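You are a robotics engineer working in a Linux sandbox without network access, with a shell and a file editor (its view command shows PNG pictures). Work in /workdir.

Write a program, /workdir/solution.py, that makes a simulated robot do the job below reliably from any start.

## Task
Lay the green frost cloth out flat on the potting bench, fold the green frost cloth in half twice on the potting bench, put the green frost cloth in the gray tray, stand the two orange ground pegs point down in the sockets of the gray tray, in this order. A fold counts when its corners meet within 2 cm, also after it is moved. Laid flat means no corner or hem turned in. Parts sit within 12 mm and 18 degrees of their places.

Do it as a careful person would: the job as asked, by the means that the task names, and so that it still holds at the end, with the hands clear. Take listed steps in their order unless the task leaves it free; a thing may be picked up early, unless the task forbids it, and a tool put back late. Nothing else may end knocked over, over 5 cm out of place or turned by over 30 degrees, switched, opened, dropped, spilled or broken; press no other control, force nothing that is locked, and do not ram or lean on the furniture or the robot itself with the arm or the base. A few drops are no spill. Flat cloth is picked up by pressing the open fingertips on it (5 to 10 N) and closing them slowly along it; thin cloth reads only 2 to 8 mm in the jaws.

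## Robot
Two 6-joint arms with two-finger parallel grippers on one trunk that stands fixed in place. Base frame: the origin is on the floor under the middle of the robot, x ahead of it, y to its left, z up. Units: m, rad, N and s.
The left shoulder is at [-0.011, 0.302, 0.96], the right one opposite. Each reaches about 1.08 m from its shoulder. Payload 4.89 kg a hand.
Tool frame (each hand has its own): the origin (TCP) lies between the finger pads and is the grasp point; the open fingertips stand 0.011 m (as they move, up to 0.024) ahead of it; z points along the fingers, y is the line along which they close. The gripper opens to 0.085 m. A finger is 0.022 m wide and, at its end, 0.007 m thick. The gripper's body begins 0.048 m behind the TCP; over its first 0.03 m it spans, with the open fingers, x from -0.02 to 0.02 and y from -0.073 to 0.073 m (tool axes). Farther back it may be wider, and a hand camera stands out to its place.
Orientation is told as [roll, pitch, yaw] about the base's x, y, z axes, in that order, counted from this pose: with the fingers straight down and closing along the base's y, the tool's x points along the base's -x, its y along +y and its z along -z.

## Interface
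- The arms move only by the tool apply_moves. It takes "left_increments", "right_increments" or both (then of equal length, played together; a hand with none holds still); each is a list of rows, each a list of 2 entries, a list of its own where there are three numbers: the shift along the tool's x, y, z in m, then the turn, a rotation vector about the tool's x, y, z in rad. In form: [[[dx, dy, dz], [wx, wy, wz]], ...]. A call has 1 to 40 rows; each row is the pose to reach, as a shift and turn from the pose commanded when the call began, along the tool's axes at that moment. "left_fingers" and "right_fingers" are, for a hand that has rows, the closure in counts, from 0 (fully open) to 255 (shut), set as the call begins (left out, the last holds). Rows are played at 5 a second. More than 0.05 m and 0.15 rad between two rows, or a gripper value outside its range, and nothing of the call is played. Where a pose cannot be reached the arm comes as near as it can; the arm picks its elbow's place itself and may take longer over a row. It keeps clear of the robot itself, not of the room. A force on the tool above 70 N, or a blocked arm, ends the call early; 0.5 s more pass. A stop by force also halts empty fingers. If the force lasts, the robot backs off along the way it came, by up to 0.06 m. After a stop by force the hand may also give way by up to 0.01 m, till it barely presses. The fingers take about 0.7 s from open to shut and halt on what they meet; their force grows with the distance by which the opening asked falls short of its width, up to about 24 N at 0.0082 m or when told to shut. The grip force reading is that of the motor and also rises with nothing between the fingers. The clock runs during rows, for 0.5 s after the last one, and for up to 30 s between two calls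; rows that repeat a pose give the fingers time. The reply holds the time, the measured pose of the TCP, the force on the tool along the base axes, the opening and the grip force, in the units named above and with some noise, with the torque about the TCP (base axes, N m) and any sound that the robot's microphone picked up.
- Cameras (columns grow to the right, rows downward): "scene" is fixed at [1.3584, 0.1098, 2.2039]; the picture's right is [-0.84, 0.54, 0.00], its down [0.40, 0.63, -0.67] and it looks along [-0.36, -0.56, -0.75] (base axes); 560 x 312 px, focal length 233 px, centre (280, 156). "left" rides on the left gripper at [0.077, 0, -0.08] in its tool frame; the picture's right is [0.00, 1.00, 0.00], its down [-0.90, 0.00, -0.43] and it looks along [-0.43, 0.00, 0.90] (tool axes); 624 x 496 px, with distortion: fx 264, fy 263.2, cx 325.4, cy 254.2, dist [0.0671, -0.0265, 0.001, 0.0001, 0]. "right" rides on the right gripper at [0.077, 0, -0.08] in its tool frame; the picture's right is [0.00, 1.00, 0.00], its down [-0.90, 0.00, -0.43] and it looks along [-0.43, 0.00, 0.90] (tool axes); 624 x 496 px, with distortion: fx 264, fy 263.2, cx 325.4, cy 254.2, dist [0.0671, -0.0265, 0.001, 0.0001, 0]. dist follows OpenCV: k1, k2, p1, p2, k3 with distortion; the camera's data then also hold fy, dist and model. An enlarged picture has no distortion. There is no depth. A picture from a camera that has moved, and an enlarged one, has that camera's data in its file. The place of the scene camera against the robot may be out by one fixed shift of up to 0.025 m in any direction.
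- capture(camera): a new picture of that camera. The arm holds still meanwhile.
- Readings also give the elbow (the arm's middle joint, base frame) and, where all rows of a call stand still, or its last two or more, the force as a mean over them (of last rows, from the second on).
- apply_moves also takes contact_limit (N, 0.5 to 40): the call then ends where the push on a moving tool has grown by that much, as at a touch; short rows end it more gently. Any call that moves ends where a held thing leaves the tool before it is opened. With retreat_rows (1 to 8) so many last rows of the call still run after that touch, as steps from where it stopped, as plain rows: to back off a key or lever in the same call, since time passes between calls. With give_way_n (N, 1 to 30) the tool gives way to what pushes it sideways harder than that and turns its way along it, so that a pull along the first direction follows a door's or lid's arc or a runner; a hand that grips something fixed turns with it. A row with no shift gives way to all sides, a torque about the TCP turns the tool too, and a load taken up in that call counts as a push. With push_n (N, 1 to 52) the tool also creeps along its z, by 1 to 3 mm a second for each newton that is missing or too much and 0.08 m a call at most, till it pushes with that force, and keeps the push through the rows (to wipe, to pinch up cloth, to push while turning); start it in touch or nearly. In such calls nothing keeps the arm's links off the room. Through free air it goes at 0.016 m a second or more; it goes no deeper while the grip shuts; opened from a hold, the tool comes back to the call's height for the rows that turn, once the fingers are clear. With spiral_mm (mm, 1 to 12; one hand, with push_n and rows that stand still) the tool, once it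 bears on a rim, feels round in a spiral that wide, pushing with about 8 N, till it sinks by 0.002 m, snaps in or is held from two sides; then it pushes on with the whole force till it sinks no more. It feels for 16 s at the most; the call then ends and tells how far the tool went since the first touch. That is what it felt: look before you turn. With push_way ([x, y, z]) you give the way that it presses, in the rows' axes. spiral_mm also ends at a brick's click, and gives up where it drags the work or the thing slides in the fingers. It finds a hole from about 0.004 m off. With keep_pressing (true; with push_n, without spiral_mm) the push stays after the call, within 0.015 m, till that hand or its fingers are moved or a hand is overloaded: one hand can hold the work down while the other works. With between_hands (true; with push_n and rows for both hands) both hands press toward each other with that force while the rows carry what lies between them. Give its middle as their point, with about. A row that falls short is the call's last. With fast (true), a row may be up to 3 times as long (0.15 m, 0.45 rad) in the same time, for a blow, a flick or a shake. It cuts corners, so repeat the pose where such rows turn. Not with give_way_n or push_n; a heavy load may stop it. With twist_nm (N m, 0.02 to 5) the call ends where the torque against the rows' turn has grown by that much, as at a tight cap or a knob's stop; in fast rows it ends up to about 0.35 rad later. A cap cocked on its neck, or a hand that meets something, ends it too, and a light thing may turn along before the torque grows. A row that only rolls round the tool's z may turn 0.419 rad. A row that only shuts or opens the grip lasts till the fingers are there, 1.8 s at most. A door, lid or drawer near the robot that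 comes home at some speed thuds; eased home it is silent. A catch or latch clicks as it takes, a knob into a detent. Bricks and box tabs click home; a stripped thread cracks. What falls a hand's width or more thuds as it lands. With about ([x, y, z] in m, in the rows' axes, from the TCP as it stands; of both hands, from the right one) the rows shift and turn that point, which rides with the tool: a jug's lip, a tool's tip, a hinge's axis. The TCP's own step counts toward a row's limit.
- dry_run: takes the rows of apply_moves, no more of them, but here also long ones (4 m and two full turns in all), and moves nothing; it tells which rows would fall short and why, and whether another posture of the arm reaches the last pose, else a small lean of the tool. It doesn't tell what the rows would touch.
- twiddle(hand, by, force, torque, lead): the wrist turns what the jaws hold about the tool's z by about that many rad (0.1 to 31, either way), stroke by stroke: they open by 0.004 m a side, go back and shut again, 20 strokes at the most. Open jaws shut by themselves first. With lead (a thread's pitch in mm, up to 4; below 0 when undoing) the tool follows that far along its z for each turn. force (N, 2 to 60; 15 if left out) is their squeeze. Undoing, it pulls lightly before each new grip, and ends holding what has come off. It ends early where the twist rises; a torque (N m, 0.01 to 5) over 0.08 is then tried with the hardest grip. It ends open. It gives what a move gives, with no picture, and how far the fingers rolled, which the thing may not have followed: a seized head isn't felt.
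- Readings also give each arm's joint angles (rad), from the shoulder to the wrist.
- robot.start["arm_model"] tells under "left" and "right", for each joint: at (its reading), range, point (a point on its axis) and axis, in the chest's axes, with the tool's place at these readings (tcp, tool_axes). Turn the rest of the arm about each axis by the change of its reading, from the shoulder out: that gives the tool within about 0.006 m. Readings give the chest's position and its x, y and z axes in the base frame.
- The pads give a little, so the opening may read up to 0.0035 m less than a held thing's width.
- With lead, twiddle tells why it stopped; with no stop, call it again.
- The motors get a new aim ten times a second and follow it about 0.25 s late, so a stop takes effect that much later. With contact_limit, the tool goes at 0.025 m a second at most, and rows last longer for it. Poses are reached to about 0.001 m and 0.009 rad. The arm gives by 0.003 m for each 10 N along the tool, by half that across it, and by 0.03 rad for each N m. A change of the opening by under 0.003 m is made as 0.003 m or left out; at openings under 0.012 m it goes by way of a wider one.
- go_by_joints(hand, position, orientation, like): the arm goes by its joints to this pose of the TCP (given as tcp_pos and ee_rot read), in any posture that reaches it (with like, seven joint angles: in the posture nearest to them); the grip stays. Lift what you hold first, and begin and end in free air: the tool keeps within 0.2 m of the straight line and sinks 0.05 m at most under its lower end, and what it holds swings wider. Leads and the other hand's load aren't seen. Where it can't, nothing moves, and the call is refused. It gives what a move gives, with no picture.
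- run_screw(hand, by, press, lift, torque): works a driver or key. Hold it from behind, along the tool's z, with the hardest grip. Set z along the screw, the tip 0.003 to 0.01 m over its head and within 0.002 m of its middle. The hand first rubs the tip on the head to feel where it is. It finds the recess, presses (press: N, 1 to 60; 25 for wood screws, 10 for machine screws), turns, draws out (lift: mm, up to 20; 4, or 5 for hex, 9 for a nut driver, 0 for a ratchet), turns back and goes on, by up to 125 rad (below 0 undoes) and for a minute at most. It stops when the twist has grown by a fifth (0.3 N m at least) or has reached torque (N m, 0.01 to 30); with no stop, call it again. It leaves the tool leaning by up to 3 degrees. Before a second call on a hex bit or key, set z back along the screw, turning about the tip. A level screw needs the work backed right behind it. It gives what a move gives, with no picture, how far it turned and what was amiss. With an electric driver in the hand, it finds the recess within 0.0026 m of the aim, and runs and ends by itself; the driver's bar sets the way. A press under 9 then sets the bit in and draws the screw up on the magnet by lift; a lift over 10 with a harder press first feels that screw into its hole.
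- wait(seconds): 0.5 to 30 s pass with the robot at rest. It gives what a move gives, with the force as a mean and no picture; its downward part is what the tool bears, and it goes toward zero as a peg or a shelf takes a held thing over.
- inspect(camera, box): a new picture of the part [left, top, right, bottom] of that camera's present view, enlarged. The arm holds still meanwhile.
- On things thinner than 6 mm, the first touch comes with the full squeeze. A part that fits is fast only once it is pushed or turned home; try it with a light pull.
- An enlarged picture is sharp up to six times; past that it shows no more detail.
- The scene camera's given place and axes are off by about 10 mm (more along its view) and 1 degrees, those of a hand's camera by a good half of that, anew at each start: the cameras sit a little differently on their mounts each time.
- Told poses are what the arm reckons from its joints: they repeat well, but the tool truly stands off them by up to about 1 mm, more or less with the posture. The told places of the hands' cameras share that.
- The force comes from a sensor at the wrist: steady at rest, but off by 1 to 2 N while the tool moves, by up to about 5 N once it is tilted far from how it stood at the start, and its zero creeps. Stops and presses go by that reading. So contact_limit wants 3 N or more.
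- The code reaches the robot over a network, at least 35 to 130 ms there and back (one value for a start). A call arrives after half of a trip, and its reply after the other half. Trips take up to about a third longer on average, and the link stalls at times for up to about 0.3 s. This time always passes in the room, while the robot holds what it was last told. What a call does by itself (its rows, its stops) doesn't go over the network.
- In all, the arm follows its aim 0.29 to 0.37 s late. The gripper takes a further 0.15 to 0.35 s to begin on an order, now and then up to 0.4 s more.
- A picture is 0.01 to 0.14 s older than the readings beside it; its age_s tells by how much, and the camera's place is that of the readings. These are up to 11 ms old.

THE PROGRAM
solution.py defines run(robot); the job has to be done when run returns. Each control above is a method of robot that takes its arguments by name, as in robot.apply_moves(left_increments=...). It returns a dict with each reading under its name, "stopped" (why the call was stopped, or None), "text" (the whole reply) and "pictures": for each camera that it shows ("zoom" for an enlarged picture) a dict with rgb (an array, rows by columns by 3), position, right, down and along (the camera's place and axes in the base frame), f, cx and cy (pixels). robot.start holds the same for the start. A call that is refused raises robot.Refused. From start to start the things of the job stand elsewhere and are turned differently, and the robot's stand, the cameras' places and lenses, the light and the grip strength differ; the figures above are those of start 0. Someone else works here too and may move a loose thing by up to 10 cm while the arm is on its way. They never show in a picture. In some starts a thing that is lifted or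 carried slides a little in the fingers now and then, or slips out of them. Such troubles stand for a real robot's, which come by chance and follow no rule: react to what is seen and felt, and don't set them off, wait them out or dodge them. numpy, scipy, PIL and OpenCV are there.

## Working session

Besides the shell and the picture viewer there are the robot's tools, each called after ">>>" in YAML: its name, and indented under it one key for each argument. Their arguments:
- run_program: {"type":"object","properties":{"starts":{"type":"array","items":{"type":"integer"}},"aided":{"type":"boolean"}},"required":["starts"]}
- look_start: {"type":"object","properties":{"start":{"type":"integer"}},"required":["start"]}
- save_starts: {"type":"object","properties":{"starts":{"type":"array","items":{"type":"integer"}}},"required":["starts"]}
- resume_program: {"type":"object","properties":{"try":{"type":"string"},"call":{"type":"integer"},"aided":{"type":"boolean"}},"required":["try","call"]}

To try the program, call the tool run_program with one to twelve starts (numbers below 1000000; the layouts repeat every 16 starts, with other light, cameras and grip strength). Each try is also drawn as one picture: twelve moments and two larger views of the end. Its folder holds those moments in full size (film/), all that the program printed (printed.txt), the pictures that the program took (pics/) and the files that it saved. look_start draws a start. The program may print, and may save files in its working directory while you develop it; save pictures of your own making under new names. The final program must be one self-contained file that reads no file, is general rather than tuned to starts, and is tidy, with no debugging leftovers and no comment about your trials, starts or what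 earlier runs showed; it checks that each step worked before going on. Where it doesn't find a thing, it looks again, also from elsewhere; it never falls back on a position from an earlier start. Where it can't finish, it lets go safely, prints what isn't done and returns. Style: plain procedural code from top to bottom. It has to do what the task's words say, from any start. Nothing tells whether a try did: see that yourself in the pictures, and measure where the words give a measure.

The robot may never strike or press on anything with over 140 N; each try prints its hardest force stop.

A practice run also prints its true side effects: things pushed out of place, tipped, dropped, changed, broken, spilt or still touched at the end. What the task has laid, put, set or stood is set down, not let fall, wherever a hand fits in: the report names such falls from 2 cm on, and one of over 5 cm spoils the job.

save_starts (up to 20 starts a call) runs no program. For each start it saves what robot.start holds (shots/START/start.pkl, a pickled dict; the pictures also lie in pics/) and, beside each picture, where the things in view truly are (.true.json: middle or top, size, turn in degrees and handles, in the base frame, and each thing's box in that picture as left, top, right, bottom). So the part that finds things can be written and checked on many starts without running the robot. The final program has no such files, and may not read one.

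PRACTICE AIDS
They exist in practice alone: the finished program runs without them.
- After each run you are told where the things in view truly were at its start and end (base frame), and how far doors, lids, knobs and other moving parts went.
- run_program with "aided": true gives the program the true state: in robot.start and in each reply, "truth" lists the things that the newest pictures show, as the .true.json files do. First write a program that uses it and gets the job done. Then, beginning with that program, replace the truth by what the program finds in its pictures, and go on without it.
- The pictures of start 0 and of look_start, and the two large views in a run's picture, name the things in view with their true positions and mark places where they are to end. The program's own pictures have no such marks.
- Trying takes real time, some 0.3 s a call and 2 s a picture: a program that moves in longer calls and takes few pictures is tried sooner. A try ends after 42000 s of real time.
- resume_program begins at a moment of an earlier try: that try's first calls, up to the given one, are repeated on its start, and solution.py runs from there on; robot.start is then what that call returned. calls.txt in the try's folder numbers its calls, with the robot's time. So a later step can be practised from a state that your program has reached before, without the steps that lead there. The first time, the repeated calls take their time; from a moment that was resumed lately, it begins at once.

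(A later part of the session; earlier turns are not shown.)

```bash
cd /workdir; cat dev/pegs.py; cat dev/dbg.py; cat dev/s.sh dev/v.sh
```

```text
# -------------------------------------------------------------------- pegs

PEG = 0.096


def neck_of(peg):
    return peg.place - (PEG / 2 - 0.033) * peg.way


def peg_grip(hand, peg, height, slant=0.6, skew=0.0):
    """The pose that takes a lying peg just under its head, the fingers slanting toward its point."""
    bearing = bearing_to(hand, peg.place)
    yaw = bearing + np.clip(wrap(heading(-peg.way) + skew - bearing), -2.7, 2.7)
    return standing(neck_of(peg), height, 0.014, yaw, -slant, 0.0)


def draw_clear(hand, peg, tray):
    """If a peg lies too near the tray for the fingers, draw it away; True if so."""
    turn = np.array([along(tray.yaw), along(tray.yaw + np.pi / 2)])
    neck = turn @ (neck_of(peg) - tray.middle)
    away = neck - np.clip(neck, (-0.143, -0.122), (0.143, 0.122))
    lack = (0.07 if away[0] < 0 else 0.045) - np.linalg.norm(away)
    if lack < 0 or not away.any():
        return False
    way = unit(away) @ turn
    slide(hand, neck_of(peg), (lack + 0.014) * way, along(heading(way) + np.pi / 2), 0.035)
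    return True


def misses_pegs(pose, filled):
    """Whether a hand and its camera can come down to a pose without meeting the pegs that stand in these sockets."""
    body = [(x, y, z) for x in (-0.025, 0.025) for y in np.linspace(-0.055, 0.055, 5) for z in (-0.048, -0.08, -0.11)]
    points = pose[:3] + np.array(body + [(x, y, -0.08) for x in (0.06, 0.1) for y in (-0.025, 0.025)]) @ attitude(*pose[3:]).T
    return all(np.linalg.norm(points[points[:, 2] < 0.125, :2] - socket, axis=1).min(initial=1) > 0.028 for socket in filled)


def peg_stance(hand, peg, filled):
    """The slant and skew at which a hand can take a peg to stand it; None if there are none."""
    for skew in (0.0, 0.2, -0.2):
        for slant in (0.6, 0.5, 0.75):
            low = peg_grip(hand, peg, 0.01, slant, skew)
            if within_reach(hand, low) and misses_pegs(low, filled) and abs(wrap(low[3] - heading(-peg.way))) < 0.25:
                return slant, skew
    return None


def clasp(hand, pose_at):
    """Come down astride a lying peg, grip it and lift it; True if it is held."""
    move(**{hand: [lift(hand, 0.15), pose_at(0.11)]}, fingers=counts(0.036))
    touch(hand, pose_at(-0.01))
    level = tool(hand)[0][2] - pose_at(0.0)[2]
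    rise(hand, [0.0025, 0.0025])
    if level < 0.021:
        grip([hand], 255)
    note('peg grip', hand, np.round(pose_at(0.0), 3), 'level %.4f' % level, S.now[hand + "_opening"])
    held = 0.008 < S.now[hand + "_opening"] < 0.018
    rise(hand, [0.0] * 3 * (not held) + [0.01, 0.04, 0.08], **{hand + "_fingers": 255 if held else counts(0.036)})
    return holds(hand)


def lay_peg(hand, pose_at):
    """Set the held peg down on its side."""
    move(**{hand: [lift(hand, 0.18), pose_at(0.15), pose_at(0.08)]})
    touch(hand, pose_at(-0.005))
    let_go(hand, opening=0.04)


def shift_peg(hand, peg):
    """Lay a peg that cannot be taken at a slant on the free part of the bench, turned so that it can."""
    stance = pinch_attitude(hand, [peg.place], along(heading(peg.way) + np.pi / 2), level=0.01)
    if not stance:
        return
    yaw, tilt = stance
    point = np.pi * (along(yaw) @ peg.way < 0)
    for place in np.array([(-0.19, -0.23), (-0.12, -0.3)]):
        for turned in sorted(bearing_to(hand, place) + np.arange(-6, 7) * 0.4, key=lambda angle: abs(angle - yaw)):
            moved = SimpleNamespace(place=place, way=along(turned + point))
            if within_reach(hand, standing(place, 0.0, 0.014, turned, tilt, 0.0)) and peg_stance(hand, moved, []) == (0.6, 0.0):
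                if clasp(hand, lambda height: standing(peg.place - 0.005 * peg.way, height, 0.014, yaw, tilt, 0.0)):
                    lay_peg(hand, lambda height: standing(place, height, 0.014, turned, tilt, 0.0))
                return


def stand_peg(hand, peg, tray, empty):
    """Look at a peg from close by and stand it in the first empty socket, or else bring it within better reach."""
    poses = [eye_pose(hand, (*peg.place, 0.24), yaw, -0.25) for yaw in (peg_grip(hand, peg, 0.0)[3], bearing_to(hand, peg.place))]
    move(**{hand: [lift(hand, 0.15), max(poses, key=lambda pose: within_reach(hand, pose))]}, fingers=counts(0.036), settle=1)
    view = zoom(hand, peg.place, 0.08, 0.025, 0.0006)
    shown('peg', view)
    peg = min(pegs_in(view), key=lambda p: np.linalg.norm(p.place - peg.place), default=None)
    if peg is None or draw_clear(hand, peg, tray):
        return
    stance = peg_stance(hand, peg, [socket for socket in tray.sockets if cdist([socket], empty).min() > 0.01])
    note('peg', hand, peg.place.round(3), peg.way.round(2), stance)

    def pose_at(height):
        return peg_grip(hand, peg, height, *stance)

    if not stance or not can_go(hand, pose_at(0.09), pose_at(0.01)):
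        shift_peg(hand, peg)
    elif clasp(hand, pose_at) and not seat_peg(hand, stance[0], empty[0]) and holds(hand):
        lay_peg(hand, pose_at)


def peg_point(slant):
    """Where the point of a peg that is held at a slant is, in the tool's axes."""
    return np.array([-0.007, 0, 0.021]) + 0.071 * np.array([np.cos(slant), 0, np.sin(slant)])


def peg_upright(socket, height, yaw, slant):
    """The pose that has the held peg upright, its point at a height over a socket."""
    return (*(np.array([*socket, height]) - attitude(yaw, np.pi / 2 - slant) @ peg_point(slant)), yaw, np.pi / 2 - slant, 0.0)


def slant_seen(hand, slant):
    """The held peg's slant as the hand's camera shows it, which differs if it has slid round in the fingers."""
    place, axes = tool(hand)
    slants = np.arange(slant - 0.4, 1.7, 0.01)
    points = place + np.array([[peg_point(s) + [0, y, 0] for y in np.linspace(-0.003, 0.003, 7)] for s in slants]) @ axes.T
    picture = snap(hand); keep('hand', picture['rgb'])
    rgb = cv2.remap(np.ascontiguousarray(picture["rgb"]), project(picture, S.fix[hand], points).astype(np.float32), None, cv2.INTER_LINEAR)
    orange = orange_of(SimpleNamespace(rgb=rgb, shown=1)).max(1)
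    seen = slants[np.argmax(orange > max(0.45, (orange[:5].mean() + orange.max()) / 2))]
    note('slant', slant, seen)
    return seen - np.clip(seen - slant, -0.06, 0.06)


def seat_peg(hand, slant, socket):
    """Bring the held peg upright over a socket, lower it till it rests there and let it go; True if it went in."""
    yaws = np.arange(-3, 17) / 10
    spans = np.array([arm_span(hand, np.array(p[:3]), attitude(*p[3:]))[0] for p in (peg_upright(socket, 0.0, y, slant) for y in yaws)])
    yaw = yaws[np.argmin(np.abs(yaws) + 100 * np.maximum(0, np.abs(spans - 0.53) - 0.24))]
    move(**{hand: [lift(hand, 0.2), peg_upright(socket, RIM + 0.08, yaw, slant)]})
    for _ in range(3):
        move(**{hand: [peg_upright(socket, RIM + 0.03, yaw, slant)]}, settle=1)
        if not holds(hand):
            break
        slant = slant_seen(hand, slant)
        rings = [(merit - 3 * np.linalg.norm(place - socket), *place)
                 for place, merit in rings_in(zoom(hand, socket, 0.06, RIM, 0.0006)) if merit > 0.75]
        note('ring', yaw, rings and (np.array(max(rings)[1:]) - socket).round(4))
        socket = np.array(max(rings)[1:]) if rings else socket
        move(**{hand: [peg_upright(socket, RIM + 0.02, yaw, slant)]})
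        touch(hand, peg_upright(socket, 0.0, yaw, slant))
        place, axes = tool(hand)
        note('seated', (place + axes @ peg_point(slant)).round(4), S.now[hand + "_opening"])
        if (place + axes @ peg_point(slant))[2] < RIM - 0.025:
            grip([hand], counts(0.045))
            move(**{hand: [(*(place - 0.05 * axes[:, 2]),), (None, None, 0.22, None, 0.3)]})
            return True
    return False


def look_at_kit(sockets, wide):
    """The sockets that are still empty, and the pegs that lie about."""
    park("right")
    middle = np.mean(sockets, axis=0)
    eye, half = ((middle[0] - 0.07, middle[1] - 0.1, 0.55), 0.45) if wide else ((middle[0] - 0.1, middle[1], 0.36), 0.24)
    move(left=[lift("left", 0.2), eye_pose("left", eye, 0.0, -0.1)], fingers=0, settle=1)
    picture = enlarged("left", middle, half, 0.025)
    heads = [orange_of(top_view(picture, S.fix["left"], socket, 0.016, 0.1, 0.001)) for socket in sockets]
    view = top_view(picture, S.fix["left"], middle, half, 0.025, 0.001); shown('kit', view)
    note('heads', [(head > 0.5).mean().round(2) for head in heads])
    return [socket for socket, head in zip(sockets, heads) if (head > 0.5).mean() < 0.12], pegs_in(view)


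def hands_for(peg):
    """The hands that may take a peg, the one that does so with more ease first."""
    def hardship(hand):
        poses = [peg_grip(hand, peg, height) for height in (0.0, 0.15)]
        return (max(arm_span(hand, np.array(pose[:3]), attitude(*pose[3:]))[0] for pose in poses) - 0.77
                + any(clearance({hand: pose, other(hand): parked(other(hand))}) < 0.2 for pose in poses))

    hands = sorted(HANDS, key=lambda hand: max(hardship(hand), 0))
    return hands[:1 + (hardship(hands[1]) < 0.06)]


def stand_pegs():
    """Stand the pegs, the left one first; after tries that fail, change the hand and then the peg."""
    park("right")
    tray, pegs, tries = find_tray(), True, defaultdict(int)
    for _ in range(16):
        empty, pegs = look_at_kit(tray.sockets, wide=not pegs)
        if not empty:
            return
        if pegs:
            count = tries[len(empty)]
            tries[len(empty)] += 1
            peg = sorted(pegs, key=lambda p: -p.place[1])[count // 4 % len(pegs)]
            hand = (hands_for(peg) * 2)[count // 2 % 2]
            park(other(hand))
            stand_peg(hand, peg, tray, empty)
    raise Unfinished("the pegs do not both stand in the sockets")


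# ---- development hooks
import os, re, time, pickle
T0 = time.time(); D = SimpleNamespace(k=0, truth=None, f=[])
N = int((re.findall(r'start(\d+)', os.getcwd()) or ['7'])[-1])
np.set_printoptions(suppress=True, linewidth=200)
def note(*a):
    with open('log.txt', 'a') as f: print('%5.0f' % S.now['time'], *a, file=f)
_act = act
def act(name, **args):
    r = _act(name, **args)
    for x in r.get('truth') or []:
        if x['name'] == 'green frost cloth': D.truth = x
    if r.get('stopped') and 'as much as was asked' not in r['stopped']: note('  STOP', r['stopped'][:110])
    D.text = r.get('text', '')
    return r
_move = move
def move(*a, **k):
    ok = _move(*a, **k)
    if not ok and not S.now['stopped']: note('  SHORT', {h: (tool(h)[0].round(2), np.array(k[h][-1])) for h in HANDS if h in k}, [l for l in D.text.split('\n') if 'row' in l or 'reach' in l][:2])
    return ok
def ks():
    return np.array([to_bench(p) for p in D.truth['own_corners']])
def truth(tag=''):
    if D.truth: note(tag, 'open', D.truth['lies_open'], str((ks()*1000).round().astype(int).tolist()).replace(' ', ''))
def keep(tag, rgb):
    D.k += 1; cv2.imwrite('%02d_%s.jpg' % (D.k, tag), rgb[..., ::-1], [cv2.IMWRITE_JPEG_QUALITY, 90])
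def shown(tag, view, line=None, marks=()):
    im = view.rgb.copy(); c = lambda p: tuple(((np.array(p[:2])-view.corner)/view.cell).round().astype(int))
    if D.truth:
        for i, q in enumerate(ks()): cv2.circle(im, c(q), 7, (255, 255, 0), 2)
    for q in marks: cv2.drawMarker(im, c(q), (255, 0, 0), cv2.MARKER_CROSS, 16, 2)
    if tag.startswith('over'): im = im[40:-40, 20:-110]; truth(tag)
    keep(tag, im.transpose(1, 0, 2)[::-1, ::-1].copy())
def scene(tag, z=0.15, half=0.42):
    c = S.robot.start['pictures'].get('scene') or S.robot.capture(camera='scene')['pictures']['scene']
    d = S.origin + S.axes @ [-0.08, -0.42, z] - c['position']; Dz = d @ c['along']
    u = c['cx'] + c['f']*(d @ c['right'])/Dz; v = c['cy'] + c['f']*(d @ c['down'])/Dz; s = c['f']*half/Dz
    keep(tag, act('inspect', camera='scene', box=[int(max(0, u-1.1*s)), int(max(0, v-s)), int(min(560, u+1.1*s)), int(min(312, v+s))])['pictures']['zoom']['rgb']); truth(tag)
def boot(robot, fresh=False):
    """survey once per start number, cached for resumed runs"""
    f = '/workdir/dev/cal/%d.pkl' % N
    if os.path.exists(f) and not fresh:
        c = pickle.load(open(f, 'rb')); S.robot = robot; S.now = robot.start if 'left_tcp_pos' in robot.start else robot.wait(seconds=0.5)
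        S.lens, S.fix, S.mount = c['lens'], c['fix'], c['mount']; set_frame(c['origin'], c['yaw']); S.brink = c.get('brink') or -0.2845; S.tray = SimpleNamespace(middle=np.zeros(2), yaw=0.0)
    else:
        if 'left' not in robot.start.get('pictures', {}):
            robot.start['pictures'] = {h: robot.capture(camera=h)['pictures'][h] for h in HANDS + ('scene',)}
        wake(robot); survey(); cache()
def cache():
    note('frame', S.origin.round(4), np.degrees(heading(S.axes[:, 0])).round(2))
    os.makedirs('/workdir/dev/cal', exist_ok=True)
    pickle.dump(dict(brink=S.brink, lens=S.lens, fix=S.fix, mount=S.mount, origin=S.origin, yaw=heading(S.axes[:, 0])), open('/workdir/dev/cal/%d.pkl' % N, 'wb'))
def exp():
    n = int(open('/workdir/dev/exp.txt').read()); open('/workdir/dev/exp.txt', 'w').write(str(n+1)); return n
def tips(hand, i=None):
    act('inspect', camera=hand, box=[255, 265, 395, 376])
    K = ks() - tool(hand)[0]; near = np.argsort(np.linalg.norm(K, axis=1))[:2]
    note(hand, 'open', S.now[hand+'_opening'], {int(i): (K[i]*1000).round().astype(int).tolist() for i in near if np.linalg.norm(K[i]) < 0.08})
def scene2(tag, p, half):
    c = S.scenecam = getattr(S, 'scenecam', None) or S.robot.start['pictures'].get('scene') or S.robot.capture(camera='scene')['pictures']['scene']
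    d = S.origin + S.axes @ p - c['position']; Dz = d @ c['along']
    u = c['cx'] + c['f']*(d @ c['right'])/Dz; v = c['cy'] + c['f']*(d @ c['down'])/Dz; s = c['f']*half/Dz
    keep(tag, act('inspect', camera='scene', box=[int(max(0, u-s)), int(max(0, v-s)), int(min(560, u+s)), int(min(312, v+s))])['pictures']['zoom']['rgb']); truth(tag)
def near(hand):
    if not D.truth: return ''
    K = np.linalg.norm(ks() - tool(hand)[0], axis=1); return 'k%d %.0f' % (K.argmin(), K.min()*1000)
def pairs(tag):
    if not D.truth: return
    K = ks(); note(tag, 'K', str((K*1000).round().astype(int).tolist()).replace(' ', ''), 'd', (np.linalg.norm(K-np.roll(K, -1, 0), axis=1)*1000).round())
def look(hand, p, half=0.06, tag='z', h=0.17, z=0.002):
    move(**{hand: [lift(hand, 0.12), eye_pose(hand, (p[0], p[1], h), 0.0, -0.2)]}, fingers=0, settle=1)
    v = zoom(hand, p[:2], half, z, cell=half / 150); shown(tag, v); return v
def spread_of(tag):
    if not D.truth: return
    K = ks(); note(tag, 'K', str((K*1000).round().astype(int).tolist()).replace(' ', ''), 'max3 %.0f max2 %.0f' % (cdist(K, K).max()*1000, cdist(K[:, :2], K[:, :2]).max()*1000))
def inhand(hand):
    if not D.truth: return ''
    p, a = tool(hand); K = (ks() - tips_of(hand)) @ a * 1000
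    return ' '.join('k%d(%.0f,%.0f,%.0f)' % (i, *k) for i, k in enumerate(K) if np.linalg.norm(k) < 70)
def oblique(hand, p, sy, tag, z=0.005, h=0.2):
    move(**{hand: [lift(hand, 0.14), eye_pose(hand, (p[0] - 0.04, p[1] + sy * 0.12, h), 0.0, -0.1)]}, step=SWIFT, fingers=0, settle=1)
    v = zoom(hand, p[:2], 0.06, z, cell=0.0004); keep(tag, v.rgb.transpose(1, 0, 2)[::-1, ::-1].copy())
    pickle.dump(dict(rgb=v.rgb, shown=v.shown, corner=v.corner, cell=v.cell, K=ks() if D.truth else None, eye=(p[0] - 0.04, p[1] + sy * 0.12, h)), open('%02d_%s.pkl' % (D.k, tag), 'wb'))
def boxed(tag, line):
    c = four_corners(line); b = np.array([k.tip for k in c])
    note(tag, 'box', str((b * 1000).round().astype(int).tolist()).replace(' ', ''), 'sides', (np.linalg.norm(b - np.roll(b, -1, 0), axis=1) * 1000).round(), 'gaps', [round(k.gap * 1000) for k in c], 'dent %.0f' % (dent_of(line) * 1000), 'area %.3f' % (area_of(line) / SHORT / LONG))
    return b
def dump(tag, view, **more):
    pickle.dump(dict(rgb=view.rgb, shown=view.shown, corner=view.corner, cell=view.cell, K=ks() if D.truth else None, **{k: vars(v) for k, v in more.items()}), open('%02d_%s.pkl' % (D.k, tag), 'wb'))

#!/bin/sh
# s.sh RUN starts... : one-line story per start
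r=$1; shift; for s in "$@"; do echo "== $s"; grep -E "${P:-gather|pinch|span|STOP|slide|area|turn out|FLAT|F1|F2|tray|UNFIN|PEGS|SHORT|no stance}" /workdir/runs/${r}_start$s/log.txt | grep -vE "${X:-zzzz}" | sed -E 's/np.float64//g; s/array//g; s/ +/ /g; s/gather /g/; s/pinch //; s/ \[[-0-9, ]*\] 0\./ 0./; s/STOP stopped in row [0-9]+ //; s/the held thing left.*/lost/; s/the force on the tool.*/FORCE/; s/left/L/g; s/right/R/g; s/0\.00/./g; s/span (0\.[0-9]+).*/SPAN \1/; s/slide .*/slide/; s/turn out .*/plough/; s/, /,/g; s/ 0\.0[0-9]+ / /; s/area 0/A/; s/box [^ ]* //; s/SHORT.*row [0-9]+: (.{25}).*/SHORT \1/' | cut -c1-${W:-110} | tr -d '\n' | sed -E 's/ ([0-9]+) ([A-Za-z(])/;\1 \2/g'; echo; done
#!/bin/sh
# v.sh RUNGLOB pattern cols height : equal-height montage
cd /workdir; python3 - "$@" <<'P'
import sys, glob, re, os, cv2, numpy as np
run, pat, cols, H = sys.argv[1], sys.argv[2], int(sys.argv[3]), int(sys.argv[4])
ds = sorted(glob.glob('runs/%s_start*' % run), key=lambda d: (d[:8], int(re.search(r'start(\d+)', d).group(1))))
if len(sys.argv) > 5: ds = [d for d in ds if re.search(r'start(\d+)', d).group(1) in sys.argv[5].split(',')]
rows = []
for d in ds:
    ims = []
    for f in sorted(glob.glob(d+'/*.jpg')):
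        if re.search(pat, os.path.basename(f)):
            im = cv2.imread(f); im = cv2.resize(im, (im.shape[1]*H//im.shape[0], H), interpolation=cv2.INTER_AREA)
            cv2.putText(im, d[5:8]+'/'+f.split('_start')[1][:-4], (3, 13), 0, 0.42, (0, 255, 255), 1); ims.append(im)
    rows.append(ims)
if cols < 0: rows = [sum(rows, [])]; cols = -cols
rows = [np.hstack(r[i:i+cols]) for r in rows for i in range(0, len(r), cols)]
W = max(r.shape[1] for r in rows)
out = np.vstack([np.pad(r, ((0, 0), (0, W-r.shape[1]), (0, 0))) for r in rows]); cv2.imwrite('dev/m.png', out); print(out.shape)
P
```

```bash
cd /workdir; diff dev/core_089.py dev/core.py; diff dev/flat_089.py dev/flat.py
```

```text
14c14
< EDGE, HEM, FAR, SIDE = -0.264, -0.056, 0.138, -0.195
---
> EDGE, FAR, SIDE = -0.264, 0.138, -0.195
23c23
< PATIENCE = 3000
---
> PATIENCE = 3600
63c63
<     S.aim, S.told = {}, {}
---
>     S.aim = {}
70c70
<     place, axes = S.told[hand] = tool(hand)
---
>     place, axes = tool(hand)
173,174c173,177
< def move(step=0.045, fingers=None, settle=0, pressed=False, options=None, returning=False, **ways):
<     """Lead hands through poses (x, y, z, yaw, tilt, roll); what is None or left out stays. True if undisturbed."""
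---
> def move(step=0.045, fingers=None, settle=0, limit=None, returning=False, **ways):
>     """Lead hands through poses (x, y, z, yaw, tilt, roll); what is None or left out stays.
> 
>     A limit, in newtons, ends the way at a touch. True if the hands arrived undisturbed.
>     """
176c179
<     rows = {h: [S.told[h] if pressed else tool(h)] for h in ways}
---
>     rows = {h: [tool(h)] for h in ways}
195c198
<         args = dict(options or {}, fast=True) if pace > 1 else dict(options or {})
---
>         args = {"fast": True} if pace > 1 else {"contact_limit": limit} if limit else {}
201d203
<             S.told[hand] = way[:first + 40][-1]
205c207
<         if reply["stopped"] or max(np.linalg.norm(tool(h)[0] - S.told[h][0]) for h in ways) > 0.012:
---
>         if reply["stopped"] or max(np.linalg.norm(tool(h)[0] - rows[h][:first + 40][-1][0]) for h in ways) > 0.012:
221a224,254
> def radius(hand):
>     """How far a hand is from its arm's base. Near its base an arm is stiff."""
>     return np.linalg.norm(S.aim[hand][:2] - S.shoulder[hand][:2])
> 
> 
> def touch(hand, pose):
>     """Go toward a pose till the hand meets something, the slower the stiffer the arm is; True if it did."""
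>     return not move(**{hand: [pose]}, step=np.interp(radius(hand), (0.3, 0.55), (0.002, 0.006)), limit=4)
> 
> 
> def rise(hand, heights, **options):
>     """Go straight up by these heights, counted from the commanded pose."""
>     up = tool(hand)[1][2]
>     act("apply_moves", **{hand + "_increments": [[(up * h).tolist(), [0, 0, 0]] for h in heights]}, **options)
>     take_bearings(hand, S.aim[hand][3])
> 
> 
> def load_on(hand):
>     return S.now[hand + "_force"][2]
> 
> 
> def press(hand, zero, load=0.0):
>     """Lower or raise a hand that touches something, bit by bit, till its load is a few newtons over a zero."""
>     for _ in range(7):
>         if 2.5 < load < 14:
>             break
>         rise(hand, [np.sign(load - 8) * np.interp(radius(hand), (0.3, 0.6), (0.0005, 0.002))])
>         load = load_on(hand) - zero; D.f.append('p%.0f' % load)
>     take_bearings(hand, S.aim[hand][3])
> 
> 
243c276
< def grip(hands, fingers, rows=2, **options):
---
> def grip(hands, fingers, rows=2):
248c281
<     act("apply_moves", **args, **options)
---
>     act("apply_moves", **args)
409c442
<     """The camera's shift and turn on its mount that make the pictures agree, and how many spots bear it out."""
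---
>     """The camera's shift and turn on its mount that make the pictures agree."""
433c466
<     return fix, (np.abs(misses(fix)[6:]).reshape(-1, 2).max(1) < 0.001).sum()
---
>     return fix
498c531
<     if move(left=[(None, None, -0.02)], step=0.01, options={"contact_limit": 4}):
---
>     if not touch("left", (None, None, -0.02)):
510,511c543,544
<         S.fix[hand], support = mount_error(pictures[hand])
<         note('fix', hand, (S.fix[hand] * 1000).round(1), support)
---
>         S.fix[hand] = mount_error(pictures[hand])
>         note('fix', hand, (S.fix[hand] * 1000).round(1))
514c547
<     S.brink = feel_edge()
---
>     S.tray, S.brink = SimpleNamespace(middle=np.zeros(2), yaw=0.0), feel_edge()
521c554
<     if move(left=[(EDGE + 0.02,)], step=0.004, options={"contact_limit": 4}):
---
>     if not touch("left", (EDGE + 0.02,)):
539a573,581
> def look_over(hand, eye, near, far):
>     """Bring a hand's camera to a place, or as far toward it as the arm gets, with a stretch of the bench in view."""
>     for x in np.arange(eye[0], -0.5, -0.02):
>         pose = eye_pose(hand, (x, *eye[1:]), 0.0, np.arctan2(np.array([near, far]) - x, eye[2]).mean() - 0.18)
>         if within_reach(hand, pose):
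>             break
>     move(**{hand: [lift(hand, 0.15), pose]}, step=SWIFT, fingers=0, settle=1)
> 
> 
543,547c585
<         for x in np.arange(max(-0.12, S.shoulder["right"][0] + 0.45), -0.5, -0.02):
<             pose = eye_pose("right", (x, y, height), 0.0, np.arctan2(np.array([-0.3, 0.22]) - x, height).mean() - 0.18)
<             if within_reach("right", pose):
<                 break
<         move(right=[lift("right", 0.15), pose], step=SWIFT, fingers=0, settle=1)
---
>         look_over("right", (max(-0.12, S.shoulder["right"][0] + 0.45), y, height), -0.3, 0.22)
551c589
<         if line is not None:
---
>         if line is not None and len(line) > 100:
596,602d633
< def rise(hand, heights, **options):
<     """Go straight up by these heights, counted from the commanded pose."""
<     up = tool(hand)[1][2]
<     act("apply_moves", **{hand + "_increments": [[(up * h).tolist(), [0, 0, 0]] for h in heights]}, **options)
<     S.aim[hand][:3] = tool(hand)[0]
< 
< 
615,634c646,647
< def astride(hold, opening, height, step):
<     """The pose with the inner finger on the cloth at the hold's depth and the outer one lower by a step."""
<     roll = hold.side * np.clip(step / (opening + 0.007), -0.16, 0.16)
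<     return standing(hold.place + (hold.depth - opening / 2) * hold.inward, height, opening, hold.yaw, hold.tilt, roll)
< 
< 
< def wrench(hand):
<     return np.array([S.now[hand + "_force"], S.now[hand + "_ft_torque"]]) @ S.axes
< 
< 
< def finger_loads(hand, hold, zero):
<     """What the inner fingertip bears, and what the outer one."""
<     opening, (force, torque) = S.now[hand + "_opening"], wrench(hand) - zero
<     torque = torque - np.cross(ahead_at(opening) * tool(hand)[1][:, 2], force)
<     surplus = torque @ np.cross([*hold.inward, 0], [0, 0, 1]) / (opening / 2 + 0.0035)
<     return (force[2] + surplus) / 2, (force[2] - surplus) / 2
< 
< 
< def hold_at(hand, place, inward, layers, depth, yaw_near=None, level=0.0):
<     """How a hand may gather so many layers at a place on the cloth's edge; None if it cannot."""
---
> def hold_at(hand, place, inward, depth, yaw_near=None, level=0.0):
>     """How a hand may pinch the cloth so far inward of a place; None if it cannot."""
636,653c649,650
<     return stance and SimpleNamespace(place=np.array(place[:2]), inward=inward, layers=layers, depth=depth, yaw=stance[0],
<                                       tilt=stance[1], side=np.sign(along(stance[0] + np.pi / 2) @ inward))
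< 
< 
< def gather(hand, hold):
<     """Press both fingertips evenly astride the cloth's edge and sweep it up against the inner one; tells the opening."""
<     wide, step, height = hold.depth + 0.008, 0.0008 * hold.layers, -0.005; D.f = []
<     move(**{hand: [lift(hand, 0.1), astride(hold, wide, 0.08, step), astride(hold, wide, 0.02, step)]}, fingers=counts(wide), settle=3)
<     zero = wrench(hand)
<     move(**{hand: [astride(hold, wide, height, step)]}, step=0.012, settle=3)
<     for opening in (wide, *np.arange(wide, 0.014, -0.008), 0.0):
<         inner, outer = finger_loads(hand, hold, zero); D.f.append('%.0f/%.0f' % (inner, outer))
<         step += np.clip((inner - outer) / 12000, -0.0008, 0.0008) * (S.now[hand + "_opening"] > 0.03)
<         height += np.clip(inner + outer - 9, -5, 5) * 0.0003
<         move(**{hand: [astride(hold, opening, height, step)]}, fingers=counts(opening), pressed=True, settle=3)
<     move(**{hand: [astride(hold, 0.0, 0.012, step)]}, step=0.012, settle=1)
<     note('   gather', hand, hold.depth, ' '.join(D.f), S.now[hand + "_opening"], inhand(hand))
<     return S.now[hand + "_opening"]
---
>     return stance and SimpleNamespace(spot=place[:2] + depth * inward, depth=depth, yaw=stance[0], tilt=stance[1],
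>                                       side=np.sign(along(stance[0] + np.pi / 2) @ inward))
659c656
<     Near its base an arm is stiff, so there, as from a wide opening, the fingers close bit by bit and ease off.
---
>     The roll lowers the outer finger, for an edge. A stiff arm closes the fingers bit by bit and eases off.
661,663c658,659
<     spot, stance = hold.place + hold.depth * hold.inward, (hold.yaw, hold.tilt, roll * hold.side)
<     wide = min(2 * hold.depth + 0.01, 0.062) if roll else 0.045
<     way = [lift(hand, level + 0.1)] + [tips_at(spot, level + z, *stance) for z in (0.08, 0.015)]
---
>     stance, wide = (hold.yaw, hold.tilt, roll * hold.side), min(2 * hold.depth + 0.01, 0.062) if roll else 0.045
>     way = [lift(hand, level + 0.1)] + [tips_at(hold.spot, level + z, *stance) for z in (0.08, 0.015)]
665,668c661,664
<     zero = S.now[hand + "_force"][2]; D.f = []
<     move(**{hand: [tips_at(spot, -0.015, *stance)]}, step=0.01, options={"contact_limit": 4})
<     rise(hand, [-0.002])
<     if wide > 0.055 or np.linalg.norm(spot - S.shoulder[hand][:2]) < 0.58:
---
>     zero = load_on(hand); D.f = []
>     touch(hand, tips_at(hold.spot, -0.015, *stance))
>     press(hand, zero)
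>     if wide > 0.055 or radius(hand) < 0.58:
671c667
<             load = S.now[hand + "_force"][2] - zero; D.f.append(round(load))
---
>             load = load_on(hand) - zero; D.f.append(round(load))
33c33
<         hold = hold_at(hand, corner.place, corner.inward, 1, depth, yaw_near)
---
>         hold = hold_at(hand, corner.place, corner.inward, depth, yaw_near)
35c35
<         hold = corner and hold_at(hand, corner.place, corner.inward, 1, depth, yaw_near)
---
>         hold = corner and hold_at(hand, corner.place, corner.inward, depth, yaw_near)
59,63c59,67
<     move(**{hand: [lift(hand, 0.14)] + [standing(start, level + z, 0.0, *angles) for z in (0.08, 0.015)]}, fingers=255)
<     move(**{hand: [standing(start, -0.004, 0.0, *angles)]}, step=0.012, options={"contact_limit": 4})
<     move(**{hand: [(None, None, S.aim[hand][2] - 0.002)]})
<     move(**{hand: [(*(S.aim[hand][:2] + shift),)]}, step=0.01, pressed=True, options={"contact_limit": 25})
<     note('   slide', start.round(3), shift.round(3), np.round(angles, 1), S.now[hand + '_force'])
---
>     way = [lift(hand, 0.14)] + [standing(start, level + z, 0.0, *angles) for z in (0.08, 0.015)]
>     move(**{hand: way}, fingers=255, settle=1)
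>     zero, parts = load_on(hand), 1 + int(np.linalg.norm(shift) / 0.02) * (radius(hand) < 0.5); D.f = []
>     touch(hand, standing(start, -0.004, 0.0, *angles))
>     for part in range(parts):
>         press(hand, zero, load_on(hand) - zero if part else 0.0)
>         if not move(**{hand: [(*(S.aim[hand][:2] + shift / parts),)]}, step=0.01, limit=25):
>             break
>     note('   slide', start.round(3), shift.round(3), np.round(angles, 1), S.now[hand + '_force'], *D.f)
69c73
<     hold = hold_at("right", corner.place, corner.inward, 1, 0.04)
---
>     hold = hold_at("right", corner.place, corner.inward, 0.04)
75c79
<     move(right=[stroke(0.035, -0.004)], step=0.012, options={"contact_limit": 4})
---
>     touch("right", stroke(0.035, -0.004))
132c136
<         carry(longest, top, step=0.003 if slope else 0.0012, options={"contact_limit": 3})
---
>         carry(longest, top, step=0.003 if slope else 0.0012, limit=3)
154c158
<     return EDGE + 0.012 < x < 0.22 and -0.76 < y < -0.165 and hold_at("right", corner.place, corner.inward, 1, 0.04)
---
>     return EDGE + 0.012 < x < 0.22 and -0.76 < y < -0.165 and hold_at("right", corner.place, corner.inward, 0.04)
362,367c366,373
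<     if corner and times_in(tried, corner.place) < 2:
<         tried.append(corner.place)
<         if lies_folded(line):
<             pinch("right", hold_at("right", corner.place + 0.02 * corner.inward, corner.inward, 1, 0.035), roll=0.0)
<         else:
<             pick_corner("right", corner)
---
>     sound = corner and times_in(tried, corner.place) < 2
>     if not sound:
>         sides = np.roll(line, -8, 0) - np.roll(line, 8, 0)
>         edge = [SimpleNamespace(place=p, inward=along(heading(side) + np.pi / 2)) for p, side in zip(line[::20], sides[::20])]
>         edge.sort(key=lambda e: times_in(tried, e.place) - np.linalg.norm(e.place - line.mean(0)))
>         corner = next(filter(usable, edge), None)
>     if corner is None:
>         out_of_tray()
369,376c375,381
<     sides = np.roll(line, -8, 0) - np.roll(line, 8, 0)
<     edge = [SimpleNamespace(place=place, inward=along(heading(side) + np.pi / 2)) for place, side in zip(line[::20], sides[::20])]
<     edge.sort(key=lambda e: times_in(tried, e.place) - np.linalg.norm(e.place - line.mean(0)))
<     spot = next(filter(usable, edge), None)
<     if spot is None:
<         raise Unfinished("the cloth lies out of reach")
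<     tried.append(spot.place)
<     gather("right", hold_at("right", spot.place, spot.inward, 1, 0.04))
---
>     tried.append(corner.place)
>     if sound and not lies_folded(line):
>         pick_corner("right", corner)
>         return
>     hold = hold_at("right", corner.place + 0.02 * corner.inward * bool(sound), corner.inward, 0.035)
>     if hold:
>         pinch("right", hold, roll=0.0)
383c388,397
< def clear_hands():
---
> def put_down(hand):
>     """Lay what a hand holds on the free part of the bench."""
>     park(other(hand))
>     y = next((y for y in (-0.33, -0.28) if clearance({hand: (-0.17, y, 0.56, 0, 0, 0)}) > 0.19), -0.24)
>     move(**{hand: [(*lift(hand, 0.3), None, 0, 0), (-0.17, y, 0.56, 0.0)]}, settle=2)
>     move(**{hand: [(None, None, 0.25), (min(0.0, farthest(hand, y, 0.0, 0.5)), y, 0.05)]}, step=0.035)
>     let_go(hand)
> 
> 
> def free_left():
389,393c403
<         park("right")
<         y = next((y for y in (-0.33, -0.28) if clearance({"left": (-0.17, y, 0.56, 0, 0, 0)}) > 0.19), -0.24)
<         move(left=[(*lift("left", 0.3), None, 0, 0), (-0.17, y, 0.56, 0.0)], settle=2)
<         move(left=[(None, None, 0.25), (min(0.0, farthest("left", y, 0.0, 0.5)), y, 0.05)], step=0.035)
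<         let_go("left")
---
>         put_down("left")
401c411
<         clear_hands()
---
>         free_left()
```

```bash
cd /workdir; W=70 dev/s.sh 091 33 39 40 41 42 43
```

```text
== 33
;47 A.27;70 R .24 k3;25 p5 6 6 8 8 10;102 L 0.0 k1;39 p3;113 L .03 k1;31 p3;132 L .16 k1;27 p5 8 10 7 9 8;143 L .16 k1;28 p4;164 SPAN 0.581;206 R .24 k2;105 p2 p2 p5 8 8 3 3 12;219 SPAN 0.438;238 A.32;263 R .16 k3;47 p2 p4 8 11 8 8 7;287 R .24 k3;48 p3 4 5 8 5 13;299 L .24 k1;11 p4;325 SPAN 0.493;361 R .16 k2;25 p3 4 5 5 4 5;384 R .16 k2;17 p3 4 5 5 5 6;396 SPAN 0.395;414 A.35;427 slide;431 A.35;450 R .16 k3;8 p0 p3 5 6 6 7 1;475 R .16 k3;8 p0 p3 4 7 6 7 2;487 L 0.0 k0;33 p4;497 L .16 k0;15 p3;508 L .16 k0;22 p4;525 SPAN 0.451;530 (L hand): lost;567 L .24 k1;51 p3;589 SPAN 0.533;626 R .32 k2;60 p3 4 6 6 6 2;640 SPAN 0.381;658 A.21;680 R .27 k3;59 p3 6 8 10 9 8;739 A.34;768 R .24 k1;14 p-0 p2 p2 p5 8 10 7 11 4;793 L 0.0 k3;58 p3;808 L .35 k3;16 p4;828 SPAN 0.555;869 R .19 k0;60 p3 4 4 5 6 3;881 SPAN 0.352;921 L 0.0 k2;40 p3;931 L .16 k2;29 p3;944 L .24 k2;25 p4;960 SPAN 0.513;997 R .19 k1;42 p2 p2 p5 5 8 7 7 8;1011 SPAN 0.392;1029 A.33;1055 R .16 k0;45 p2 p5 7 11 14 6 6;1080 R .27 k0;46 p2 p5 6 8 6 10 17;1091 L .11 k3;32 p3;1101 L .19 k3;27 p3;1125 SPAN 0.483;1157 R .16 k2;24 p3 5 5 7 8 5;1179 R .24 k2;25 p3 4 5 5 6 5;1193 SPAN 0.346;1234 L .19 k0;34 p4;1260 SPAN 0.587;1296 R .19 k1;16 p3 3 5 5 5 2;1311 SPAN 0.348;1347 L .27 k3;27 p3;1365 SPAN 0.520;1396 R .16 k0;17 p3 4 5 5 4 4;1420 R .16 k0;8 p3 3 5 5 5 5;1436 SPAN 0.414;1448 UNFINISHED the cloth does not lie flat;1542 PEGS
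== 39
;44 A.22;53 R .2 k3;25 p3;90 L .2 k1;24 p-0 p-1 p-0 p0 p-0 p0 p3;110 SPAN 0.529;133 R .17 k2;23 p4;142 R .17 k2;12 p4;153 SPAN 0.412;172 A.78;195 R .33 k3;12 p2 p8 10 9 9 9 8;205 L .17 k0;22 p5;216 L .17 k0;15 p5;228 SPAN 0.423;248 A.99 gaps [7,6,12,2] dent;10 T 1.0;257 plough;259 A.99 gaps [7,5,10,3] dent;8 T 1.0;259 FLAT sides [373. 451. 379. 455.] gaps [7,5,10,3] dent;8 A.994;272 R 0.0 .26 k3;163 p4;287 L 0.0 .26 k1;160 p4;311 FOLD sides [187. 452. 189. 459.] gaps [8,2,4,2] dent;9 A.498;355 R .23 k0;166 p4;361 SPAN 0.156;390 FOLD sides [232. 192. 229. 188.] gaps [7,4,3,1] dent;5 A.259;390 F2 K [[-305,-280,2],[-304,-276,-3],[-300,-274,-2],[-302,-282,-3]];500 tray K [[-119,78,32],[-122,72,23],[-121,78,19],[-102,59,19]] max3;500 TRAY sides [232. 190. 229. 186.] gaps [9,4,3,2] dent;6 A.252;502 tray K [[-119,78,32],[-122,72,23],[-121,78,19],[-102,59,19]] max3;502 TRAY sides [232. 190. 229. 186.] gaps [9,4,3,2] dent;6 A.252;521 R 0.0 .23 k0;28 p4;553 L .17 k2;23 p4;564 L .17 k2;13 p5;584 SPAN 0.536;620 R .26 k3;12 p4 4 6 7 6 7;634 SPAN 0.313;699 L .23 k1;3 p6;718 SPAN 0.558;742 R .17 k0;22 p5;752 R .2 k0;6 p5;763 SPAN 0.332;805 L .17 k2;21 p4;815 L .2 k2;6 p4;837 SPAN 0.562;873 R .2 k1;14 p5 5 8 8 8 10;888 SPAN 0.412;908 A.36;921 R .26 k1;13 p4;953 L .17 k3;2 p5;964 L .2 k3;3 p4;986 SPAN 0.560;1008 R .17 k2;22 p4;1019 R .2 k2;6 p4;1031 SPAN 0.326;1070 L .26 k0;12 p5;1088 SPAN 0.537;1124 R .23 k3;22 p4 6 7 8 9 7;1136 SPAN 0.357;1179 L .33 k0;19 p4;1194 SPAN 0.395;1217 R .23 k2;37 p3;1232 SPAN 0.512;1267 R .26 k3;24 p4 5 7 7 7 7;1279 R .17 k1;6 p4;1289 R .2 k1;1 p4;1299 SPAN 0.241;1339 L .2 k3;23 p4;1358 SPAN 0.577;1382 R .13 k2;24 p3;1392 R .17 k2;22 p4;1403 SPAN 0.335;1403 UNFINISHED the cloth does not lie flat;1500 PEGS
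== 40
;43 A.21;52 R .2 k2;67 p5;105 L .12 k0;23 p5;115 L .2 k0;6 p6;136 SPAN 0.523;173 R .24 k3;109 p5 8 10 10 7 11;186 SPAN 0.463;206 A.48;214 R .24 k2;30 p4;225 L .2 k1;25 p4;240 SPAN 0.426;260 A.98 gaps [5,6,3,3] dent;10 T 0.99;260 FLAT sides [371. 442. 372. 454.] gaps [5,6,3,3] dent;10 A.981;269 R 0.0 .24 k3;166 p4;280 L 0.0 .24 k1;158 p4;303 FOLD sides [179. 456. 189. 460.] gaps [5,2,4,1] dent;10 A.499;341 R .24 k1;171 p5;347 SPAN 0.161;374 FOLD sides [235. 240. 247. 227.] gaps [1,30,30,6] dent;23 A.298;374 F2 K [[-304,-311,0],[-136,-381,13],[-317,-387,-20],[-292,-304,1]];376 A.30;384 R .24 k1;77 p4;409 (L hand): lost;409 L .2 k2;11 p4;426 SPAN 0.401;448 R .16 k1;5 p4;458 R .16 k1;6 p4;472 SPAN 0.426;491 A.77;511 R .2 k0;22 p3 6 9 7 9 7;522 L .28 k3;18 p4;536 (R hand): lost;536 SPAN 0.435;557 A.22;566 R .16 k2;44 p4;576 R .2 k2;43 p3;602 L .16 k1;26 p4;612 L .16 k1;47 p3;625 SPAN 0.307;661 R .28 k3;44 p4 6 8 8 10 7;673 R .24 k1;40 p5;683 SPAN 0.164;718 L .2 k1;24 p4;736 SPAN 0.427;771 R .2 k3;30 p5 5 8 7 9 8;785 SPAN 0.540;807 R .16 k0;24 p4;817 R .16 k0;23 p3;827 SPAN 0.330;902 A.28;924 R .2 k2;17 p5 6 8 8 9 8;966 L .16 k0;24 p6 8 9 9 7 9;976 L .2 k0;2 p5;996 SPAN 0.576;1029 R .24 k3;24 p4 5 7 7 7 8;1043 SPAN 0.394;1062 A.34;1071 R .24 k1;25 p4;1131 A.40;1141 R .16 k0;22 p4;1151 R .2 k0;8 p4;1195 L .16 k2;22 p4 7 9 7 7 8;1216 L .24 k2;12 p5 7 8 9 6 6;1236 SPAN 0.585;1259 R .16 k1;4 p4;1269 R .16 k1;8 p4;1281 SPAN 0.420;1300 A.79;1320 R .16 k0;22 p3 5 7 8 6 3;1343 R .2 k0;6 p3 6 6 6 6 5;1352 L .2 k3;24 p5;1367 SPAN 0.431;1380 UNFINISHED the cloth does not lie flat;1456 PEGS
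== 41
;46 A.21;64 R .24 k3;45 p4 8 8 8 8 14;112 L .24 k1;46 p4;130 SPAN 0.420;165 R .19 k2;16 p4 4 5 6 6 8;180 SPAN 0.464;198 A.29;216 R 0.0 k2;38 p3 3 5 5 5 9;237 R .19 k2;16 p2 p4 8 10 6 7 12;265 L .24 k0;53 p3;282 SPAN 0.513;314 R .24 k1;24 p3 4 5 5 4 5;318 SHORT {'L': (([-0.27,-0.19,0.07]),([-0.26973799,-0.19479112,0.092;329 SPAN 0.123;363 L .12 k2;23 p3;373 L 0.0 k2;25 p4;383 L .19 k2;27 p4;402 SPAN 0.458;440 R .29 k1;29 p2 p4 5 7 9 7 8;453 SPAN 0.410;471 A.54;492 (R hand): lost;492 R 0.0 k0;40 p-1 p2 p2 p5 8 9 6 6 2;520 R .24 k0;24 p0 p2 p2 p5 10 10 8 8 8;530 L .19 k3;23 p4;543 SPAN 0.420;563 A.73;572 plough;574 A.73;583 slide;587 A.80;600 slide;604 A.95 gaps [1,5,2,3] dent;16 T 0.96;614 slide;618 area 1.00 gaps [6,3,2,4] dent;5 T 1.0;618 FLAT sides [378. 453. 373. 455.] gaps [6,3,2,4] dent;5 area 1.003;627 slide;644 slide;658 (R hand): FORCE;662 slide;676 (R hand): FORCE;679 slide;694 (R hand): FORCE;697 slide;715 slide;726 A.81 gaps [4,5,2,3] dent;32 T 0.83;747 R .17 k0;13 p5 5 6 6 7 7;769 R .19 k0;6 p4 4 4 4 7 8;830 L .19 k3;143 p3;851 SPAN 0.467;889 R .29 k1;39 p2 p6 7 7 8 9 10;904 SPAN 0.476;942 R .19 k0;12 p2 p6 6 8 8 8 9;954 SPAN 0.473;993 L .19 k2;40 p4;1013 SPAN 0.546;1046 R .24 k1;30 p2 p4 6 6 7 7 7;1050 (L hand): lost;1084 L .17 k3;16 p4;1094 L .17 k3;14 p3;1115 SPAN 0.574;1147 R 0.0101 k0;55 p3 3 4 4 4 4;1159 SPAN 0.440;1177 A.31;1198 R .29 k1;51 p3 5 9 8 8 8;1208 (L hand): lost;1208 L 0.0 k2;40 p3;1219 L .24 k2;26 p4;1240 SPAN 0.459;1259 A.67;1277 R .17 k0;24 p3 4 6 6 6 2;1295 R .17 k0;24 p3 4 6 6 6 5;1325 L .19 k2;5 p4;1345 SPAN 0.582;1378 R .24 k1;48 p2 p4 4 4 6 6 6;1392 SPAN 0.379;1404 UNFINISHED the cloth does not lie flat;1509 PEGS
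== 42
;41 A.25;49 R .2 k0;40 p4;77 L .16 k2;20 p5;86 L .16 k2;19 p5;105 SPAN 0.511;126 R .24 k3;14 p5;137 SPAN 0.284;181 L .2 k1;24 p5 6 8 8 8 8;198 SPAN 0.471;218 R .16 k0;22 p4;228 R .16 k0;5 p5;238 SPAN 0.330;280 L 0.0 k2;34 p5 6 6 7 7 7;302 L .12 k2;48 p4 7 9 11 9 9;322 L .24 k2;25 p4 6 5 7 7 7;339 SPAN 0.486;362 R .2 k1;38 p3;386 SPAN 0.468;404 A.37;412 R .16 k1;21 p4;421 R .16 k1;19 p4;431 L .27 k3;44 p4;449 SPAN 0.459;470 A.62;490 R .2 k0;22 p4 8 7 8 8 8;506 (R hand): lost;520 A.33;528 R .2 k0;24 p3;592 A.31;595 no stance R [ -0.74420606];598 A.30;606 R .12 k3;20 p4;616 R .24 k3;13 p5;640 L .24 k0;27 p4;651 SPAN 0.368;673 R .2 k1;13 p5;685 SPAN 0.233;733 L .27 k3;27 p6 9 9 7 8 7;752 SPAN 0.467;773 R .16 k0;17 p4;783 R .2 k0;7 p5;796 SPAN 0.387;814 A.66;838 R .24 k1;18 p4 7 7 8 8 7;858 L .27 k2;38 p5 8 8 7 7 7;872 SPAN 0.384;890 A.74;906 R .12 k0;23 p3 7 6 8 8 15;936 R .2 k0;7 p3 5 7 6 6 10;956 L .32 k3;54 p5 7 8 9 8 7;966 SPAN 0.358;1011 L .2 k2;7 p4;1030 SPAN 0.567;1052 R .16 k3;19 p4;1061 R .2 k3;23 p4;1073 SPAN 0.337;1138 A.43;1146 R .16 k1;15 p4;1156 R .24 k1;11 p4;1183 L .2 k3;23 p5;1204 SPAN 0.570;1226 R .16 k0;22 p4;1235 R .16 k0;3 p4;1247 SPAN 0.412;1266 A.72;1285 R .24 k1;24 p5 7 6 6 8 7;1310 L .2 k2;22 p5 7 9 8 8 8;1326 SPAN 0.450;1346 area 1.00 gaps [1,1,10,2] dent;7 T 1.0;1346 FLAT sides [374. 455. 373. 454.] gaps [1,1,10,2] dent;7 A.997;1359 R 0.0 .24 k1;157 p5;1370 L 0.0 .24 k3;165 p5;1392 FOLD sides [176. 452. 187. 457.] gaps [2,2,2,2] dent;18 A.503;1428 R 0.0 k2;169 p4;1438 (R hand): lost;1438 R 0.0 k2;166 p4;1451 R .16 k2;157 p4;1453 UNFINISHED the cloth does not lie flat;1538 PEGS
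== 43
;45 A.17;67 R .29 k2;65 p3 6 10 6 6 6;107 L .23 k0;71 p3 5 7 7 7 9;120 SPAN 0.428;150 R .16 k3;7 p3 3 5 5 5 5;167 R .16 k3;11 p3 5 5 5 5 3;179 SPAN 0.430;198 A.41;216 R .13 k2;23 p3 6 7 8 7 6;234 R .21 k2;7 p3 6 7 8 8 5;281 L .16 k0;23 p3 6 7 9 9 8;307 L .21 k0;6 p3 6 8 7 7 7;326 SPAN 0.568;362 R .21 k3;13 p2 p4 6 8 9 8 3;375 SPAN 0.413;394 A.80 gaps [6,1,2,3] dent;11 T 0.8;416 R .23 k2;25 p3 3 8 6 8 10;439 L .23 k1;24 p2 p5 9 7 9 9 4;452 SPAN 0.423;472 A.99 gaps [3,11,8,2] dent;7 T 0.98;472 FLAT sides [375. 456. 365. 456.] gaps [3,11,8,2] dent;7 A.990;493 (R hand): lost;495 R 0.0 0.0 k3;178 p3 7 9 9 35 1;502 A.98 gaps [3,10,7,3] dent;10 T 0.98;502 FLAT sides [375. 457. 358. 459.] gaps [3,10,7,3] dent;10 A.985;526 R 0.0 .23 k3;145 p2 p6 12 6 3 9 6;549 L 0.0 .29 k1;157 p4 7 10 7 9 7;574 FOLD sides [173. 453. 186. 458.] gaps [3,3,6,6] dent;14 A.492;625 R .29 k1;155 p5 6 7 8 8 9;631 SPAN 0.156;655 SHORT the arm would meet the ro;657 FOLD sides [209. 191. 211. 188.] gaps [6,3,3,4] dent;13 A.242;657 F2 K [[-306,-244,-19],[-309,-261,10],[-299,-253,-11],[-293,-244,-;707 tray K [[-128,94,18],[-107,84,33],[-110,93,18],[-106,100,18]] max;707 TRAY sides [226. 189. 229. 187.] gaps [8,2,5,1] dent;6 A.254;708 tray K [[-128,94,18],[-107,84,33],[-110,93,18],[-106,100,18]] max;708 TRAY sides [227. 188. 229. 187.] gaps [9,3,5,1] dent;6 A.254;727 R 0.0 .23 k1;24 p4;797 L .16 k3;10 p2 p8 11 7 9 9 8;826 L .21 k3;13 p2 p8 10 9 7 6 6;845 SPAN 0.537;881 R .23 k0;25 p3 5 6 6 5 6;893 SPAN 0.388;912 A.41;930 R .29 k1;35 p4 5 9 8 8 8;939 L .21 k3;24 p5;962 SPAN 0.481;1000 (R hand): lost;1000 R 0.0 k2;35 p2 p5 6 10 13 6 8;1027 R .29 k2;50 p2 p4 8 10 11 11 11;1037 SPAN 0.298;1080 L 0.0 k0;44 p3 5 6 5 7 7;1106 L .31 k0;24 p2 p5 10 10 10 7 7;1119 SPAN 0.429;1155 R .23 k3;55 p3 4 6 6 8 11;1166 SPAN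 0.349;1220 L .31 k1;16 p2 p5 9 10 9 9 7;1233 SPAN 0.511;1267 R .13 k2;23 p3 6 5 7 8 8;1289 R .21 k2;10 p3 4 5 5 5 5;1301 SPAN 0.404;1319 A.72;1332 slide;1336 A.72;1359 R .21 k3;24 p-0 p2 p2 p3 9 8 10 18 10;1384 L .16 k0;23 p2 p5 9 11 8 9 4;1410 L .29 k0;24 p3 5 7 7 7 4;1423 SPAN 0.428;1436 UNFINISHED the cloth does not lie flat;1634 UNFINISHED the pegs do not both stand in the sockets
```

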